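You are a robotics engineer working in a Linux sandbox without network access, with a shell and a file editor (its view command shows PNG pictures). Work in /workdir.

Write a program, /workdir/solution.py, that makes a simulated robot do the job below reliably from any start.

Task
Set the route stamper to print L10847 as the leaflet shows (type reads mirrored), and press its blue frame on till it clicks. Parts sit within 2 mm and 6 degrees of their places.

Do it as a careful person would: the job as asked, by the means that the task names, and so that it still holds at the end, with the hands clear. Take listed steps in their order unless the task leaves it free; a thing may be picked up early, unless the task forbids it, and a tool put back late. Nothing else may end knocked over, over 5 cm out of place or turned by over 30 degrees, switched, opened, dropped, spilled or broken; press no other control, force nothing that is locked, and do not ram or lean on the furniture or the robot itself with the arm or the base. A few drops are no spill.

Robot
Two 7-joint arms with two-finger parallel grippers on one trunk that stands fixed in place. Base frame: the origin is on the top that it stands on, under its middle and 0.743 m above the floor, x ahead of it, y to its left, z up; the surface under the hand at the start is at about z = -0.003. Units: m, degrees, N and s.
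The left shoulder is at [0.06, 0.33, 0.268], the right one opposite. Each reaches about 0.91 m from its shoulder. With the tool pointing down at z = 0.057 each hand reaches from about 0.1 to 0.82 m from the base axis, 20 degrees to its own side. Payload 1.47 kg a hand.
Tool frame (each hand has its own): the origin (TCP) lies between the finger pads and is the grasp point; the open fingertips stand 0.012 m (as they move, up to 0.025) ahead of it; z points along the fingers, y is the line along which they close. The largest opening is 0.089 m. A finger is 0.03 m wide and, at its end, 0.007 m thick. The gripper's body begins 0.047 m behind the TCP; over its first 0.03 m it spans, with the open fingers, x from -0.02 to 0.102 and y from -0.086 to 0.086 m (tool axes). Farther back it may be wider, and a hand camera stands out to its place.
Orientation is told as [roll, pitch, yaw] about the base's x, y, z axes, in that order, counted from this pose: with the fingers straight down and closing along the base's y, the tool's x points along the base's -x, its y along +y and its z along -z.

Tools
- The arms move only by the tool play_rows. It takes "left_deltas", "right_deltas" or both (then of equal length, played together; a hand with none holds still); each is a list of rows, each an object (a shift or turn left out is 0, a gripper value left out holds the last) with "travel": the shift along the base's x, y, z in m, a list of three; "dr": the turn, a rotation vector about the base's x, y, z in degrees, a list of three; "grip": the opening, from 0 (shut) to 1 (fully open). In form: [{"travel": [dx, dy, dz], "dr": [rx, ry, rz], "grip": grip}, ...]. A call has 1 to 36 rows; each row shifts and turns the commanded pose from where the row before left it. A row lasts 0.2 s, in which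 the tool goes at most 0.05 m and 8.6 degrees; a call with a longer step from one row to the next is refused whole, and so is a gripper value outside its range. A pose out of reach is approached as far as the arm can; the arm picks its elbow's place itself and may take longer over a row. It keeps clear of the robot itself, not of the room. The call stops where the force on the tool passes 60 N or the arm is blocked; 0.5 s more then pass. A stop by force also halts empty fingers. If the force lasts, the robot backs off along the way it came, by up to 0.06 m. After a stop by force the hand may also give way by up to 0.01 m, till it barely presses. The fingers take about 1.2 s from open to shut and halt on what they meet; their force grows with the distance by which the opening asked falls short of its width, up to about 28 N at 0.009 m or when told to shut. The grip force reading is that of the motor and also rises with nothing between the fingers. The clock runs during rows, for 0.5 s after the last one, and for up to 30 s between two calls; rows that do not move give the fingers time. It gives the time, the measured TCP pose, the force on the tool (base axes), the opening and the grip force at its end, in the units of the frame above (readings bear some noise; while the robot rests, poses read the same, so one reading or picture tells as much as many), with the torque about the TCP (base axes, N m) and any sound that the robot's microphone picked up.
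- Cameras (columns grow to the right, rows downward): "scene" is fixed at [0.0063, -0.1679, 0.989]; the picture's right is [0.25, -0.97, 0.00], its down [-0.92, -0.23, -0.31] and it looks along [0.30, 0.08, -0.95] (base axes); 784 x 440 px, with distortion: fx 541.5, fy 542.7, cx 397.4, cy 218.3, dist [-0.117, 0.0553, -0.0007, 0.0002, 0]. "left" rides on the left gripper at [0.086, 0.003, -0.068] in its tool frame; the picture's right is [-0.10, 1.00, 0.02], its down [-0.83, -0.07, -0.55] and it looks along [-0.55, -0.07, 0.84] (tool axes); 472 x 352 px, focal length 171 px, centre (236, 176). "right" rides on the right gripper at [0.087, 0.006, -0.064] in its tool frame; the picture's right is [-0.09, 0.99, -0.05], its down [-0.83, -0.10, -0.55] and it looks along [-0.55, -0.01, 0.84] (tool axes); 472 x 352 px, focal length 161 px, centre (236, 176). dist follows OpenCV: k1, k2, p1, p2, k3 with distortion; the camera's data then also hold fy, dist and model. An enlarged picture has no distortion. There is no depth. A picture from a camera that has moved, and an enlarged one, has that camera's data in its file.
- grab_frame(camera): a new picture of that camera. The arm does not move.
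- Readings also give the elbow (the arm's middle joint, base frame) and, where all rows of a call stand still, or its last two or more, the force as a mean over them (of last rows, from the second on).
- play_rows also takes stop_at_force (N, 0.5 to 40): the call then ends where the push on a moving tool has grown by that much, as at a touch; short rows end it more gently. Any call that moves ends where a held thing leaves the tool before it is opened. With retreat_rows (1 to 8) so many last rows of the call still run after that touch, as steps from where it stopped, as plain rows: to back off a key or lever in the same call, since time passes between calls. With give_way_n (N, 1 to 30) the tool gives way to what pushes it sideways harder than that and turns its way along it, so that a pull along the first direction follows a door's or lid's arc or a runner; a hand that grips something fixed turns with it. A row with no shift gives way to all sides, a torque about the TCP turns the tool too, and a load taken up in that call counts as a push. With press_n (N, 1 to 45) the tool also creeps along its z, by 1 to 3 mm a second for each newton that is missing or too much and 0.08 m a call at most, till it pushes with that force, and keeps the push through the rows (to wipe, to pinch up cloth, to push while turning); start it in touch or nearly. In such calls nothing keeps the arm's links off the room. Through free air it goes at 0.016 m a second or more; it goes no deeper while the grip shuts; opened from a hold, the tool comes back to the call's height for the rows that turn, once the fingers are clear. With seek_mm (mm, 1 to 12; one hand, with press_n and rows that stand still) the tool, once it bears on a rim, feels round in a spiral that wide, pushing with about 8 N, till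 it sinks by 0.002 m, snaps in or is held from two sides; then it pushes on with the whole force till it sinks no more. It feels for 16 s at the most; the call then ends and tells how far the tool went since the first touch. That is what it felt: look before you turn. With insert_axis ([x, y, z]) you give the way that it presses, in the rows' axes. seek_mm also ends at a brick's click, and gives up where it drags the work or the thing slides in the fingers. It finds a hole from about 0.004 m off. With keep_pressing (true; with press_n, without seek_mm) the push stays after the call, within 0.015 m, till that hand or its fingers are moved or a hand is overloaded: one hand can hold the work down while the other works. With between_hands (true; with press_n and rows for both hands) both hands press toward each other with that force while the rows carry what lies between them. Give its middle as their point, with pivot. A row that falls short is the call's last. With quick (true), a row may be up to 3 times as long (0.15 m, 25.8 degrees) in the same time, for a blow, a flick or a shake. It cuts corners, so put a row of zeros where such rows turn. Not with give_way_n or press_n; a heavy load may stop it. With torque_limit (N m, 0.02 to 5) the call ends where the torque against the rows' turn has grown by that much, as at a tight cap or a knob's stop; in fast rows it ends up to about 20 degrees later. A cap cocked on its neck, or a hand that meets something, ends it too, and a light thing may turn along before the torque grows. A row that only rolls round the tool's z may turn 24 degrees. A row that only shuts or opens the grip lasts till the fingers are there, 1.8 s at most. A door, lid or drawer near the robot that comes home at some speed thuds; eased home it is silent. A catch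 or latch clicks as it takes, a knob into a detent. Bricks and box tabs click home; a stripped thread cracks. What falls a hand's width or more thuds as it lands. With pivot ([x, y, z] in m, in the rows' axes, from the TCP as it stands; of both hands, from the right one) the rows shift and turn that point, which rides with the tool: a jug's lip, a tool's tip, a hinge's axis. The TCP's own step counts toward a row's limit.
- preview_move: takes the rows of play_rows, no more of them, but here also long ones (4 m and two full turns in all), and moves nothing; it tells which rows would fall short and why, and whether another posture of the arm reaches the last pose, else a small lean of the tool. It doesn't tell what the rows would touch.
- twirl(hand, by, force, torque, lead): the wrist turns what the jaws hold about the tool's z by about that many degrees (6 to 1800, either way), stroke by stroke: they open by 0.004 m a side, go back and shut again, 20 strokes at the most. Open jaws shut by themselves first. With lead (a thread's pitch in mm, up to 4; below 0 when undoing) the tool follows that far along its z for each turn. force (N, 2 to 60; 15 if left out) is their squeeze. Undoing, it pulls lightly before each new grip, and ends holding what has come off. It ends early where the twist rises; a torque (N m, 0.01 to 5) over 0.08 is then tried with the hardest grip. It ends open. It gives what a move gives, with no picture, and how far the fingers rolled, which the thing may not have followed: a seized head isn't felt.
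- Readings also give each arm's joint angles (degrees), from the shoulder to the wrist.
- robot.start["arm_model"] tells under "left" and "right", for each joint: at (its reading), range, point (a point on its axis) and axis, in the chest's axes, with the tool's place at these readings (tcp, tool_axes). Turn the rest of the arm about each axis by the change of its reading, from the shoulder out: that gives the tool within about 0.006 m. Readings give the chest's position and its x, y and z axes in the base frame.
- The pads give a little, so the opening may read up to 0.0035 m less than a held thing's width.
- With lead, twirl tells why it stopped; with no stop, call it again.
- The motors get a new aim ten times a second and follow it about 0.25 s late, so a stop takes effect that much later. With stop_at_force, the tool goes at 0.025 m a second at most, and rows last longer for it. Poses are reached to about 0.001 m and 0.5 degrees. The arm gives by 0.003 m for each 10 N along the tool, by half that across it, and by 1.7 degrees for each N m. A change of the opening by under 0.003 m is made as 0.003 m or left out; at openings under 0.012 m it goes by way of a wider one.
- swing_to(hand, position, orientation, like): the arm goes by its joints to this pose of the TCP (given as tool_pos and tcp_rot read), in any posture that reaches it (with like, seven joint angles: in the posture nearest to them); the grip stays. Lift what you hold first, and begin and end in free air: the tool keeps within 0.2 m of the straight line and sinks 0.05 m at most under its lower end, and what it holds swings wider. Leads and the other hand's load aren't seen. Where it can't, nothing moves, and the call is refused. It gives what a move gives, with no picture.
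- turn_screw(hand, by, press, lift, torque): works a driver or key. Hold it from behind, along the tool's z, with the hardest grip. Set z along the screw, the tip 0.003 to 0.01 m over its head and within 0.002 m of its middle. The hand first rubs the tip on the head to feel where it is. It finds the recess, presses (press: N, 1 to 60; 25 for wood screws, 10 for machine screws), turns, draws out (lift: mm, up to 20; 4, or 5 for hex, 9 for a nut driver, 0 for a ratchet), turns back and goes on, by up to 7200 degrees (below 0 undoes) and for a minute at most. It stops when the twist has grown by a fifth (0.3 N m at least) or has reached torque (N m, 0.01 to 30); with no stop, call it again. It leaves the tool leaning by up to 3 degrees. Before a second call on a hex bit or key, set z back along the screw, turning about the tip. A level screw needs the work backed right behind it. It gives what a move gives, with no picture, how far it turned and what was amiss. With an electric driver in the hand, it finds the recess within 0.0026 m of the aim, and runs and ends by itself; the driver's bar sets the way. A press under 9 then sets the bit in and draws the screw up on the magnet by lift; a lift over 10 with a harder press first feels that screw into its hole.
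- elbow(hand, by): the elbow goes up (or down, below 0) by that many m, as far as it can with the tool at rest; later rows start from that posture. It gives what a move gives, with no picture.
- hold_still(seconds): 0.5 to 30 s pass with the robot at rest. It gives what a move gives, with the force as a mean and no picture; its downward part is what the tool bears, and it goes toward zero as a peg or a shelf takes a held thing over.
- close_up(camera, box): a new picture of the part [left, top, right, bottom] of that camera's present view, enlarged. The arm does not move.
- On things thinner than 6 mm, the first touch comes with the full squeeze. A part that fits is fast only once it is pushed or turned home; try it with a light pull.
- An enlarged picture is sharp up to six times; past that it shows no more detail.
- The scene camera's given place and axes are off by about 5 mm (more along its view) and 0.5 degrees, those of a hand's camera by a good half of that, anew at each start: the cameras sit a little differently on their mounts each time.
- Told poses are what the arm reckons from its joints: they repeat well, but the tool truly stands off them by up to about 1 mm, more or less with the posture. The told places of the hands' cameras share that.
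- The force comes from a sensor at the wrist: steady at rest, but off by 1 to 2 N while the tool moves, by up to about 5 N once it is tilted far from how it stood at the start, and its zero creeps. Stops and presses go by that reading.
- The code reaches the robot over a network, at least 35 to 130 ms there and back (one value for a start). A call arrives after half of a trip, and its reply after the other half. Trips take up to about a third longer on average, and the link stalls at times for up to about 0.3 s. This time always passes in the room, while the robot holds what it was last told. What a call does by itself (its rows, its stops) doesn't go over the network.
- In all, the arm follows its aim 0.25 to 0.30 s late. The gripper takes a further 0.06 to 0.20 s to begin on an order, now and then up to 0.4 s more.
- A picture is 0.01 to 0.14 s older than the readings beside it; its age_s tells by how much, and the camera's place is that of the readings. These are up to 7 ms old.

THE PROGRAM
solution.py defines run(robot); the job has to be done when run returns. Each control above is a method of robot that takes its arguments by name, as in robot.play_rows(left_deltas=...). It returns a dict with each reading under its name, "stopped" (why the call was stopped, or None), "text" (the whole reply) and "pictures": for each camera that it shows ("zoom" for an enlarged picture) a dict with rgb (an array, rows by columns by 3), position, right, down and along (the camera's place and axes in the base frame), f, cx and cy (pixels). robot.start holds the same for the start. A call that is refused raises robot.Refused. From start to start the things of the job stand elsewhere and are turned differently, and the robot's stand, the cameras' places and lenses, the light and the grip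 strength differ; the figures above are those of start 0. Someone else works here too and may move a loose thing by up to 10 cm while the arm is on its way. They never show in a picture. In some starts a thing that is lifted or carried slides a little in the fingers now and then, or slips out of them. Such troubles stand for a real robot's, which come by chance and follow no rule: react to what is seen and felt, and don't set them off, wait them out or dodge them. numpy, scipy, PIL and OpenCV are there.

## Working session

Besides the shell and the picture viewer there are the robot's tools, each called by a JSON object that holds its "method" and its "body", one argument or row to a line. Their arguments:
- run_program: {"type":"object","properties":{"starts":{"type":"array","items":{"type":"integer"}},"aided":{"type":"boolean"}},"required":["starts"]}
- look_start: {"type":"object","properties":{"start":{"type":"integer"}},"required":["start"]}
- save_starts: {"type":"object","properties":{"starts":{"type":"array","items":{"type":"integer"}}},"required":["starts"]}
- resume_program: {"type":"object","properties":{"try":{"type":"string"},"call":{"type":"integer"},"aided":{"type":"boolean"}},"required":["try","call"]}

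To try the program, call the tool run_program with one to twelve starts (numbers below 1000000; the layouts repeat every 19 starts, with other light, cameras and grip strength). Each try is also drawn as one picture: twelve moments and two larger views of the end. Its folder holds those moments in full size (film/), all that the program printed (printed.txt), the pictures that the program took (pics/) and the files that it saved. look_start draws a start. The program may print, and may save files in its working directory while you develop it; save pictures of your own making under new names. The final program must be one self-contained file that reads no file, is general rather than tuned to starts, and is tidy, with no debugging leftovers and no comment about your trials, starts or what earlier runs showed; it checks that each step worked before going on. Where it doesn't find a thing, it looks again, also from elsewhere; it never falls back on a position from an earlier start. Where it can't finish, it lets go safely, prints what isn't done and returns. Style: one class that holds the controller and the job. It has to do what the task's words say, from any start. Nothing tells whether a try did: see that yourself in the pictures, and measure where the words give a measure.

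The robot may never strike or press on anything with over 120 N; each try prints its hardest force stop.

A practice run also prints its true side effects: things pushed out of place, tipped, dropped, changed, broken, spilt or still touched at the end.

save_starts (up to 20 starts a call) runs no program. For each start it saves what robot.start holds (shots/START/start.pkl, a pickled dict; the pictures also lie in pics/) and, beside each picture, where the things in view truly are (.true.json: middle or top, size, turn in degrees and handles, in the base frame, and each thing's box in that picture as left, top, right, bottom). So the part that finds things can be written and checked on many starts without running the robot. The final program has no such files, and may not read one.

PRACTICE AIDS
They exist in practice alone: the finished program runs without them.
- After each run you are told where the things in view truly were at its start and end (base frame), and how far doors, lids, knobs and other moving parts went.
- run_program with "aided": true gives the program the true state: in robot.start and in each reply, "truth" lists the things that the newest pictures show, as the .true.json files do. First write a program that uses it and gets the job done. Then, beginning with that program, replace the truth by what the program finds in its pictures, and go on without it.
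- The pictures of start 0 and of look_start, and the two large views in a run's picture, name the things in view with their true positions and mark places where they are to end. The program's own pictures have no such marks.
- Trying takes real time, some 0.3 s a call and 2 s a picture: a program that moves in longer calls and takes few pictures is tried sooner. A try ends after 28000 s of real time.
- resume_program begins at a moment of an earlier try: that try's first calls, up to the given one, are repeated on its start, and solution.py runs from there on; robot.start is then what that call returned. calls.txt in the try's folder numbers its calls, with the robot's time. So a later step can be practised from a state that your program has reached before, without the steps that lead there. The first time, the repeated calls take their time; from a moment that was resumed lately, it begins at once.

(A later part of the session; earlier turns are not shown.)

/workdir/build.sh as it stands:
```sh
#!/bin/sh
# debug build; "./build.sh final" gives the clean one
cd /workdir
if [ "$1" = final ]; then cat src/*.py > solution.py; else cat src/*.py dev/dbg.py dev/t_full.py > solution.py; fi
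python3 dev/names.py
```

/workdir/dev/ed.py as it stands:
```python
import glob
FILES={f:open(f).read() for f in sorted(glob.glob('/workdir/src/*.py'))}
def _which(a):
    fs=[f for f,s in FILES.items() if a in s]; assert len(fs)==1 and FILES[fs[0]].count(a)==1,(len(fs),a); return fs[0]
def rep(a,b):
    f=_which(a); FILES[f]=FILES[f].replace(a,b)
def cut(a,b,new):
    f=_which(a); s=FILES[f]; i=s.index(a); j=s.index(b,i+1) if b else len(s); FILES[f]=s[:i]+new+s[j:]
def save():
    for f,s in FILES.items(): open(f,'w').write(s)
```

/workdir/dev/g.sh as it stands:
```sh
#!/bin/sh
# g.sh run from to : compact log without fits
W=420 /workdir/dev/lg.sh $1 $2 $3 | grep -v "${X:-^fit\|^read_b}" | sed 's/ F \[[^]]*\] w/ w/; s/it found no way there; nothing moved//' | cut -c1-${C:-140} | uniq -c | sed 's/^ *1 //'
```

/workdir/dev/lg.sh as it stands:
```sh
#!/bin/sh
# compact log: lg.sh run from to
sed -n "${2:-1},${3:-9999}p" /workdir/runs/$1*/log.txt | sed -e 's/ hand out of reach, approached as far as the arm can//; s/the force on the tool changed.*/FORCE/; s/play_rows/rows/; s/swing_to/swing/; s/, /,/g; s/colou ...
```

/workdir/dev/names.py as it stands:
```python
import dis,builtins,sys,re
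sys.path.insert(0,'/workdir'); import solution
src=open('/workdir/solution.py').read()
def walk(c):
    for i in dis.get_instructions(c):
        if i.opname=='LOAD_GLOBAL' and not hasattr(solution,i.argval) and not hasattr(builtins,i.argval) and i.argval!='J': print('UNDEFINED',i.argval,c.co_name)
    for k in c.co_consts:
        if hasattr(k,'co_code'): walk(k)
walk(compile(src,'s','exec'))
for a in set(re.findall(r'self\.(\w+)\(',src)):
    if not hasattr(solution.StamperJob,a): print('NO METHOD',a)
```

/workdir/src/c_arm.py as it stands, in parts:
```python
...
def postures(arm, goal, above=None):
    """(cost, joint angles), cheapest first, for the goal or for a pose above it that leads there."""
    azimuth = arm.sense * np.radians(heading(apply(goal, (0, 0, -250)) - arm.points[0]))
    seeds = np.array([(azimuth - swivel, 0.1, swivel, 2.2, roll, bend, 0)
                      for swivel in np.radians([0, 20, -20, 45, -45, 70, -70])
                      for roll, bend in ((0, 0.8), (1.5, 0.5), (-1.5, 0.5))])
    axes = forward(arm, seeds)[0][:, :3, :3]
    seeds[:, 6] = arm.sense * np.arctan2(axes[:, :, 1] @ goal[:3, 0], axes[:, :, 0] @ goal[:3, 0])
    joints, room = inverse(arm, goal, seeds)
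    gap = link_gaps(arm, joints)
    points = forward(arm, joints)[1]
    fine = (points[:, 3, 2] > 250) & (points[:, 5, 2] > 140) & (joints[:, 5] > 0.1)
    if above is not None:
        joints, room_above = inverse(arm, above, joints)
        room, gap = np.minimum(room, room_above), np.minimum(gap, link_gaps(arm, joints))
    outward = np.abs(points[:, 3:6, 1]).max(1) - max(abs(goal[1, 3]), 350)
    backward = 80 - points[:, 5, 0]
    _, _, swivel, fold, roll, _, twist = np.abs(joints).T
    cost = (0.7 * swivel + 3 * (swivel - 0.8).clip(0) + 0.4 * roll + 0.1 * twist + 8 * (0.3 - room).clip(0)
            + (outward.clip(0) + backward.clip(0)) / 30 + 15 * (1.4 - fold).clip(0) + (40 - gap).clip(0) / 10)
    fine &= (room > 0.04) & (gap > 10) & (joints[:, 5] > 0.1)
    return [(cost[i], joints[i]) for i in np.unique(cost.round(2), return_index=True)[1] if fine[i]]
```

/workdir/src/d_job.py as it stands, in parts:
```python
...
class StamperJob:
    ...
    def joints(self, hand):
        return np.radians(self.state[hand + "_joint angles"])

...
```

{"method": "run_program", "body": {
  "starts": [120,112,125,139,101,131],
  "aided": true
}}

```text
start 120: the program ran to its end; ended at 1077 s after 975 calls; force stops 0; side effects: none; picture: runs/033_start120/film.png
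truly, at the start (base frame, m): route stamper body middle [0.285, -0.046, 0.018], turned 82.0 degrees; figure four type block middle [0.236, 0.263, 0.02], turned -59.0 degrees; figure zero type block middle [0.091, 0.099, 0.012], turned 127.0 degrees; figure seven type block middle [0.176, 0.254, 0.02], turned 54.0 degrees; figure one type block middle [0.031, 0.198, 0.012], turned 14.0 degrees; letter l type block middle [0.108, 0.236, 0.02], turned -86.0 degrees; figure eight type block middle [0.216, 0.31, 0.012], turned 63.0 degrees; blue locking frame middle [0.371, -0.258, 0.014], turned 66.0 degrees; route stamper leaflet middle [0.445, 0.195, 0.13], turned -62.0 degrees; figure three type block middle [0.259, 0.215, 0.02], turned -65.0 degrees; figure six type block middle [0.221, 0.138, 0.02], turned -68.0 degrees; type board middle [0.198, 0.186, 0.002], turned -65.0 degrees; letter h type block middle [0.138, 0.157, 0.02], turned -65.0 degrees; frame rest middle [0.389, -0.257, 0.006], turned -46.0 degrees
truly, at the end (base frame, m): route stamper body middle [0.287, -0.046, 0.018], turned 82.0 degrees; figure four type block middle [0.291, -0.015, 0.034], turned -98.0 degrees; figure zero type block middle [0.286, -0.056, 0.034], turned 82.0 degrees; figure seven type block middle [0.295, 0.006, 0.034], turned -98.0 degrees; figure one type block middle [0.283, -0.077, 0.034], turned -98.0 degrees; letter l type block middle [0.28, -0.098, 0.034], turned -98.0 degrees; figure eight type block middle [0.289, -0.035, 0.034], turned -98.0 degrees; blue locking frame middle [0.287, -0.046, 0.037], turned 82.0 degrees; figure six type block middle [0.221, 0.138, 0.02], turned -68.0 degrees; frame rest middle [0.389, -0.257, 0.006], turned -46.0 degrees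; route stamper leaflet middle [0.445, 0.195, 0.13], turned -62.0 degrees; letter h type block middle [0.138, 0.157, 0.02], turned -65.0 degrees; type board middle [0.198, 0.186, 0.002], turned -65.0 degrees; figure three type block middle [0.259, 0.215, 0.02], turned -65.0 degrees
Setback with block 1: the arm does not get there.
Setback with block 1: the arm does not get there.
Setback with block 1: the arm does not get there.
Setback with block 1: the arm does not get there.
Setback with block 1: the arm does not get there.
Setback with block 1: the arm does not get there.
Setback with block 1: the arm does not get there.
Setback with block 1: it is not where it was seen.
Setback with block 8: it slipped out of the fingers.
The stamper is set to print L10847 and its frame has clicked on.

start 112: the program ran to its end; ended at 402 s after 461 calls; force stops 0; side effects: none; picture: runs/033_start112/film.png
truly, at the start (base frame, m): route stamper body middle [0.334, -0.144, 0.019], turned 139.0 degrees; figure four type block middle [0.244, 0.223, 0.006], turned 140.0 degrees; figure zero type block middle [0.293, 0.032, 0.019], turned 92.0 degrees; figure seven type block middle [0.341, 0.214, 0.011], turned 58.0 degrees; figure one type block middle [0.349, 0.097, 0.019], turned 138.0 degrees; letter l type block middle [0.235, 0.063, 0.016], turned 71.0 degrees; figure eight type block middle [0.226, 0.146, 0.006], turned -114.0 degrees; blue locking frame middle [0.256, -0.331, 0.013], turned 171.0 degrees; figure three type block middle [0.426, 0.086, 0.019], turned -98.0 degrees; letter h type block middle [0.289, 0.105, 0.019], turned -98.0 degrees; figure six type block middle [0.35, 0.042, 0.019], turned -101.0 degrees; type board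 middle [0.357, 0.095, 0.0], turned -98.0 degrees; route stamper leaflet middle [0.58, -0.168, 0.128], turned -99.0 degrees; frame rest middle [0.253, -0.346, 0.004], turned -120.0 degrees
truly, at the end (base frame, m): route stamper body middle [0.337, -0.142, 0.019], turned 139.0 degrees; figure four type block middle [0.311, -0.119, 0.036], turned -41.0 degrees; figure zero type block middle [0.345, -0.15, 0.036], turned 139.0 degrees; figure seven type block middle [0.293, -0.104, 0.036], turned -41.0 degrees; figure one type block middle [0.362, -0.164, 0.036], turned 139.0 degrees; letter l type block middle [0.38, -0.18, 0.036], turned -42.0 degrees; figure eight type block middle [0.327, -0.134, 0.036], turned -41.0 degrees; blue locking frame middle [0.337, -0.142, 0.04], turned 139.0 degrees; figure six type block middle [0.35, 0.042, 0.019], turned -101.0 degrees; route stamper leaflet middle [0.58, -0.168, 0.128], turned -99.0 degrees; frame rest middle [0.253, -0.346, 0.004], turned -120.0 degrees; figure three type block middle [0.426, 0.086, 0.019], turned -98.0 degrees; type board middle [0.357, 0.095, 0.0], turned -98.0 degrees; letter h type block middle [0.289, 0.105, 0.019], turned -98.0 degrees; yellow guide bar middle [0.355, -0.201, -0.256], turned -5.0 degrees
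truly, parts that move: new brown carton left bottom flap turns from 90 (shut) to 0 (open) degrees: 0 at the start, 0 to 0 on the way, 0 at the end; new brown carton front bottom flap turns from 90 (shut) to 0 (open) degrees: 0 at the start, 0 to 0 on the way, 0 at the end
Setback with block 8: it is not where it was seen.
The stamper is set to print L10847 and its frame has clicked on.

start 125: the program ran to its end; ended at 541 s after 692 calls; force stops 0; side effects: none; picture: runs/033_start125/film.png
truly, at the start (base frame, m): route stamper body middle [0.356, -0.125, 0.024], turned 42.0 degrees; figure four type block middle [0.242, 0.137, 0.024], turned -164.0 degrees; figure zero type block middle [0.342, 0.13, 0.024], turned -160.0 degrees; figure seven type block middle [0.373, 0.155, 0.024], turned 19.0 degrees; figure one type block middle [0.458, 0.058, 0.024], turned -16.0 degrees; letter l type block middle [0.261, 0.186, 0.024], turned 25.0 degrees; figure eight type block middle [0.451, 0.236, 0.01], turned 18.0 degrees; blue locking frame middle [0.337, -0.354, 0.021], turned -99.0 degrees; route stamper leaflet middle [0.589, -0.049, 0.132], turned -89.0 degrees; figure three type block middle [0.42, 0.122, 0.024], turned -88.0 degrees; type board middle [0.348, 0.12, 0.004], turned -88.0 degrees; figure six type block middle [0.349, 0.066, 0.024], turned -91.0 degrees; letter h type block middle [0.275, 0.118, 0.024], turned -88.0 degrees; frame rest middle [0.337, -0.354, 0.008], turned -99.0 degrees
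truly, at the end (base frame, m): route stamper body middle [0.356, -0.126, 0.024], turned 42.0 degrees; figure four type block middle [0.382, -0.103, 0.041], turned -138.0 degrees; figure zero type block middle [0.347, -0.134, 0.041], turned -138.0 degrees; figure seven type block middle [0.4, -0.087, 0.041], turned -138.0 degrees; figure one type block middle [0.33, -0.149, 0.041], turned -138.0 degrees; letter l type block middle [0.312, -0.165, 0.041], turned -138.0 degrees; figure eight type block middle [0.365, -0.118, 0.041], turned -138.0 degrees; blue locking frame middle [0.356, -0.126, 0.045], turned -138.0 degrees; figure six type block middle [0.349, 0.066, 0.024], turned -91.0 degrees; route stamper leaflet middle [0.589, -0.049, 0.132], turned -89.0 degrees; frame rest middle [0.337, -0.354, 0.008], turned -99.0 degrees; letter h type block middle [0.275, 0.118, 0.024], turned -88.0 degrees; figure three type block middle [0.42, 0.122, 0.024], turned -88.0 degrees; type board middle [0.348, 0.12, 0.004], turned -88.0 degrees
Setback with block L: it slipped out of the fingers.
The stamper is set to print L10847 and its frame has clicked on.

start 139: the program ran to its end; ended at 862 s after 802 calls; force stops 0; side effects: none; picture: runs/033_start139/film.png
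truly, at the start (base frame, m): route stamper body middle [0.285, -0.046, 0.018], turned 82.0 degrees; figure four type block middle [0.236, 0.263, 0.02], turned -59.0 degrees; figure zero type block middle [0.091, 0.099, 0.012], turned 127.0 degrees; figure seven type block middle [0.176, 0.254, 0.02], turned 54.0 degrees; figure one type block middle [0.031, 0.198, 0.012], turned 14.0 degrees; letter l type block middle [0.108, 0.236, 0.02], turned -86.0 degrees; figure eight type block middle [0.216, 0.31, 0.012], turned 63.0 degrees; blue locking frame middle [0.371, -0.258, 0.014], turned 66.0 degrees; route stamper leaflet middle [0.445, 0.195, 0.13], turned -62.0 degrees; figure six type block middle [0.221, 0.138, 0.02], turned -68.0 degrees; figure three type block middle [0.259, 0.215, 0.02], turned -65.0 degrees; type board middle [0.198, 0.186, 0.002], turned -65.0 degrees; letter h type block middle [0.138, 0.157, 0.02], turned -65.0 degrees; frame rest middle [0.389, -0.257, 0.006], turned -46.0 degrees
truly, at the end (base frame, m): route stamper body middle [0.285, -0.047, 0.018], turned 82.0 degrees; figure four type block middle [0.29, -0.016, 0.034], turned -98.0 degrees; figure zero type block middle [0.284, -0.057, 0.034], turned 82.0 degrees; figure seven type block middle [0.293, 0.004, 0.034], turned -98.0 degrees; figure one type block middle [0.281, -0.078, 0.034], turned 82.0 degrees; letter l type block middle [0.277, -0.099, 0.034], turned -98.0 degrees; figure eight type block middle [0.287, -0.037, 0.034], turned -98.0 degrees; blue locking frame middle [0.285, -0.047, 0.037], turned 82.0 degrees; figure six type block middle [0.221, 0.138, 0.02], turned -68.0 degrees; frame rest middle [0.389, -0.257, 0.006], turned -46.0 degrees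; letter h type block middle [0.138, 0.157, 0.02], turned -65.0 degrees; route stamper leaflet middle [0.445, 0.195, 0.13], turned -62.0 degrees; type board middle [0.198, 0.186, 0.002], turned -65.0 degrees; figure three type block middle [0.259, 0.215, 0.02], turned -65.0 degrees
Setback with block 1: the arm does not get there.
Setback with block 1: the arm does not get there.
Setback with block 1: the arm does not get there.
Setback with block 1: the arm does not get there.
The stamper is set to print L10847 and its frame has clicked on.

start 101: the program ran to its end; ended at 1172 s after 1201 calls; force stops 0; side effects: none; picture: runs/033_start101/film.png
truly, at the start (base frame, m): route stamper body middle [0.285, -0.046, 0.018], turned 82.0 degrees; figure four type block middle [0.236, 0.263, 0.02], turned -59.0 degrees; figure zero type block middle [0.091, 0.099, 0.012], turned 127.0 degrees; figure seven type block middle [0.176, 0.254, 0.02], turned 54.0 degrees; figure one type block middle [0.031, 0.198, 0.012], turned 14.0 degrees; letter l type block middle [0.108, 0.236, 0.02], turned -86.0 degrees; figure eight type block middle [0.216, 0.31, 0.012], turned 63.0 degrees; blue locking frame middle [0.371, -0.258, 0.014], turned 66.0 degrees; route stamper leaflet middle [0.445, 0.195, 0.13], turned -62.0 degrees; figure six type block middle [0.221, 0.138, 0.02], turned -68.0 degrees; figure three type block middle [0.259, 0.215, 0.02], turned -65.0 degrees; type board middle [0.198, 0.186, 0.002], turned -65.0 degrees; letter h type block middle [0.138, 0.157, 0.02], turned -65.0 degrees; frame rest middle [0.389, -0.257, 0.006], turned -46.0 degrees
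truly, at the end (base frame, m): route stamper body middle [0.286, -0.046, 0.018], turned 82.0 degrees; figure four type block middle [0.291, -0.015, 0.034], turned -98.0 degrees; figure zero type block middle [0.284, -0.056, 0.034], turned -98.0 degrees; figure seven type block middle [0.293, 0.005, 0.034], turned -98.0 degrees; figure one type block middle [0.282, -0.078, 0.034], turned 82.0 degrees; letter l type block middle [0.279, -0.098, 0.034], turned -98.0 degrees; figure eight type block middle [0.287, -0.036, 0.034], turned -98.0 degrees; blue locking frame middle [0.286, -0.046, 0.037], turned 82.0 degrees; figure six type block middle [0.221, 0.138, 0.02], turned -68.0 degrees; frame rest middle [0.389, -0.257, 0.006], turned -46.0 degrees; letter h type block middle [0.138, 0.157, 0.02], turned -65.0 degrees; route stamper leaflet middle [0.445, 0.195, 0.13], turned -62.0 degrees; type board middle [0.198, 0.186, 0.002], turned -65.0 degrees; figure three type block middle [0.259, 0.215, 0.02], turned -65.0 degrees
Setback with block 1: the arm does not get there.
Setback with block 1: the arm does not get there.
Setback with block 1: the arm does not get there.
Setback with block 1: the arm does not get there.
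Setback with block 1: the arm does not get there.
Setback with block 1: the arm does not get there.
Setback with block 1: the arm does not get there.
Setback with block 0: it is not where it was seen.
Setback with block 0: it is not where it was seen.
The stamper is set to print L10847 and its frame has clicked on.

start 131: the program ran to its end; ended at 331 s after 368 calls; force stops 0; side effects: none; picture: runs/033_start131/film.png
truly, at the start (base frame, m): route stamper body middle [0.334, -0.143, 0.019], turned 139.0 degrees; figure four type block middle [0.249, 0.203, 0.011], turned -71.0 degrees; figure zero type block middle [0.293, 0.032, 0.019], turned 92.0 degrees; figure seven type block middle [0.341, 0.214, 0.011], turned 58.0 degrees; figure one type block middle [0.349, 0.097, 0.019], turned 138.0 degrees; letter l type block middle [0.234, 0.063, 0.016], turned 72.0 degrees; figure eight type block middle [0.23, 0.141, 0.006], turned 137.0 degrees; blue locking frame middle [0.256, -0.331, 0.013], turned 171.0 degrees; route stamper leaflet middle [0.581, -0.168, 0.128], turned -99.0 degrees; figure three type block middle [0.425, 0.086, 0.019], turned -98.0 degrees; letter h type block middle [0.289, 0.105, 0.019], turned -98.0 degrees; figure six type block middle [0.35, 0.042, 0.019], turned -101.0 degrees; type board middle [0.357, 0.096, 0.0], turned -98.0 degrees; frame rest middle [0.253, -0.346, 0.004], turned -120.0 degrees
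truly, at the end (base frame, m): route stamper body middle [0.335, -0.144, 0.019], turned 139.0 degrees; figure four type block middle [0.309, -0.122, 0.036], turned -41.0 degrees; figure zero type block middle [0.344, -0.152, 0.036], turned 139.0 degrees; figure seven type block middle [0.292, -0.106, 0.036], turned -41.0 degrees; figure one type block middle [0.361, -0.166, 0.036], turned 139.0 degrees; letter l type block middle [0.379, -0.181, 0.036], turned -41.0 degrees; figure eight type block middle [0.327, -0.137, 0.036], turned -41.0 degrees; blue locking frame middle [0.335, -0.144, 0.04], turned 139.0 degrees; figure six type block middle [0.35, 0.042, 0.019], turned -101.0 degrees; route stamper leaflet middle [0.581, -0.168, 0.128], turned -99.0 degrees; frame rest middle [0.253, -0.346, 0.004], turned -120.0 degrees; figure three type block middle [0.426, 0.086, 0.019], turned -98.0 degrees; type board middle [0.357, 0.096, 0.0], turned -98.0 degrees; letter h type block middle [0.289, 0.105, 0.019], turned -98.0 degrees
truly, parts that move: new brown carton left bottom flap turns from 90 (shut) to 0 (open) degrees: 0 at the start, 0 to 0 on the way, 0 at the end; new brown carton front bottom flap turns from 90 (shut) to 0 (open) degrees: 0 at the start, 0 to 0 on the way, 0 at the end; new brown carton left wall turns from 90 (shut) to 0 (open) degrees: 2 at the start, 2 to 2 on the way, 2 at the end; new brown carton back wall turns from 90 (shut) to 0 (open) degrees: 178 at the start, 178 to 178 on the way, 178 at the end; new brown carton back bottom flap turns from 90 (shut) to 0 (open) degrees: 0 at the start, 0 to 0 on the way, 0 at the end
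The stamper is set to print L10847 and its frame has clicked on.
```

```bash
cd /workdir && python3 dev/judge.py 033 | grep -v "PRINT\|row " ; grep -n "^plan 1\|PRINT\|TRUTH\|free_place" runs/033_start120/log.txt | cut -c1-120 | sed -n 3,28p
```

```text
033_start101 1201 calls; refused 1 stops 3 elbow y 0.3921 -0.3839 maxF 39.1
033_start112 461 calls; refused 1 stops 2 elbow y 0.3941 -0.595 maxF 23.2
    556 TRUTH moved route stamper body [ 334. -144.   19.] [ 337. -142.   19.]
033_start120 975 calls; refused 0 stops 2 elbow y 0.3711 -0.3961 maxF 15.7
    618 TRUTH moved route stamper body [285. -46.  18.] [288. -45.  18.]
033_start125 692 calls; refused 0 stops 2 elbow y 0.387 -0.359 maxF 13.1
033_start131 368 calls; refused 0 stops 2 elbow y 0.423 -0.603 maxF 10.0
033_start139 802 calls; refused 1 stops 1 elbow y 0.3741 -0.3769 maxF 11.8
105:plan 1 -> {hold:(-8.2,0.0,41.5) yaw 0.0 tilt 138.0 width:23.03 cost:18.31 hand:left name:1}
108:PRINT Setback with block 1: the arm does not get there.
110:plan 1 -> {hold:(-13.4,0.0,41.5) yaw 0.0 tilt 138.0 width:23.03 cost:20.83 hand:left name:1}
113:PRINT Setback with block 1: the arm does not get there.
115:plan 1 -> {hold:(-8.2,0.0,41.5) yaw 0.0 tilt 138.0 width:23.03 cost:23.31 hand:left name:1}
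118:PRINT Setback with block 1: the arm does not get there.
120:plan 1 -> {hold:(-13.4,0.0,41.5) yaw 0.0 tilt 138.0 width:23.03 cost:25.83 hand:left name:1}
123:PRINT Setback with block 1: the arm does not get there.
125:plan 1 -> {hold:(6.7,-6.7,44.0) yaw 135.0 tilt 125.0 width:28.71 cost:27.31 hand:left name:1}
137:plan 1 -> {hold:(8.2,-0.0,41.5) yaw -180.0 tilt 138.0 width:23.03 cost:22.24 hand:left name:1}
140:PRINT Setback with block 1: the arm does not get there.
142:plan 1 -> {hold:(13.4,-0.0,41.5) yaw -180.0 tilt 138.0 width:23.03 cost:24.77 hand:left name:1}
145:PRINT Setback with block 1: the arm does not get there.
147:plan 1 -> {hold:(8.2,-0.0,41.5) yaw -180.0 tilt 138.0 width:23.03 cost:27.24 hand:left name:1}
150:PRINT Setback with block 1: the arm does not get there.
152:plan 1 -> {hold:(-6.7,6.7,44.0) yaw -45.0 tilt 125.0 width:28.71 cost:28.74 hand:left name:1}
162:plan 1 -> {hold:(-6.7,6.7,44.0) yaw -45.0 tilt 125.0 width:28.71 cost:27.08 hand:left name:1}
174:free_place -> (159.3,-6.7,40.4) yaw -160.5 tilt 124.9
178:TRUTH moved figure one type block [151. -11.  21.] [150. -11.  12.]
188:plan 1 -> {hold:(6.0,0.0,39.7) yaw 0.0 tilt 180.0 width:23.03 cost:4.60 hand:right name:1}
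198:PRINT Setback with block 1: it is not where it was seen.
205:plan 1 -> {hold:(-6.0,0.0,39.7) yaw 180.0 tilt 180.0 width:23.03 cost:6.88 hand:right name:1}
215:plan 1 -> {hold:(-6.0,0.0,39.7) yaw 180.0 tilt 180.0 width:23.03 cost:6.13 hand:right name:1}
329:PRINT Setback with block 8: it slipped out of the fingers.
458:free_place -> (209.8,20.1,37.1) yaw -30.0 tilt 180.0
462:TRUTH moved figure seven type block [209.  20.  21.] [210.  21.  12.]
```

```bash
cd /workdir && cat > /tmp/e.py <<'E'
exec(open('/workdir/dev/ed.py').read())
rep('''    backward = 80 - points[:, 5, 0]
''','')
rep('(outward.clip(0) + backward.clip(0)) / 30','outward.clip(0) / 30')
rep('''    fine = (points[:, 3, 2] > 250) & (points[:, 5, 2] > 140) & (joints[:, 5] > 0.1)
''','''    elbow, wrist = points[:, 3], points[:, 5]
    fine = (elbow[:, 2] > 250) & (wrist[:, 2] > 140) & (wrist[:, 0] > 40) & (joints[:, 5] > 0.1)
''')
save()
E
python3 /tmp/e.py; ./build.sh; X=zzz dev/g.sh 033_start120 188 198;  grep -n "PRINT\|TRUTH" runs/033_start101/log.txt | tail -9 | cut -c1-100
```

```text
plan 1 -> {hold:(6.0,0.0,39.7) yaw 0.0 tilt 180.0 width:23.03 cost:4.60 hand:right name:1}
 [646] rows right 756.9 [0.3899,-0.4796,0.5348] [0.1,0.1,-124.8] [-20,-8,-3,73,0,115,-79] w 0.034 
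 [647] swing right 759.8 [0.1537,-0.0035,0.1466] [1.8,2.0,-115.2] [77,-20,-2,152,-4,47,13] w 0.034 
 [648] rows right 761.5 [0.1543,-0.0041,0.0781] [1.7,2.0,-115.2] [76,-10,-1,156,-4,32,13] w 0.034 
fit 1 -> {(151.2,-13.9,-19.3) yaw 65.1 tilt 0.0 c:0.00 m:0.47}
fit 1 -> {(150.8,-8.4,-12.7) yaw 57.8 tilt 12.9 c:0.00 m:0.35}
fit 1 -> {(149.9,-9.8,-13.5) yaw 57.3 tilt 12.8 c:0.00 m:0.37}
fit 1 -> {(152.1,-14.5,-19.8) yaw 66.6 tilt 2.6 c:0.00 m:0.48}
fit 1 -> {(151.2,-14.5,-20.1) yaw 64.9 tilt 0.0 c:0.00 m:0.45}
forget 1 -> None
PRINT Setback with block 1: it is not where it was seen.
162:PRINT Setback with block 1: the arm does not get there.
167:PRINT Setback with block 1: the arm does not get there.
195:TRUTH moved figure one type block [150. -10.  22.] [150. -10.  13.]
274:TRUTH moved figure zero type block [91. 99. 12.] [ 33. 168.  12.]
282:PRINT Setback with block 0: it is not where it was seen.
311:PRINT Setback with block 0: it is not where it was seen.
362:TRUTH moved figure zero type block [211.  20.  22.] [210.  20.  12.]
566:TRUTH moved figure seven type block [150.  20.  22.] [150.  19.  12.]
732:PRINT The stamper is set to print L10847 and its frame has clicked on.
```

```bash
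cd /workdir && grep -n "wrist\[:, 0\]" src/c_arm.py; ./build.sh
```

```text
80:    fine = (elbow[:, 2] > 250) & (wrist[:, 2] > 140) & (wrist[:, 0] > 40) & (joints[:, 5] > 0.1)
```

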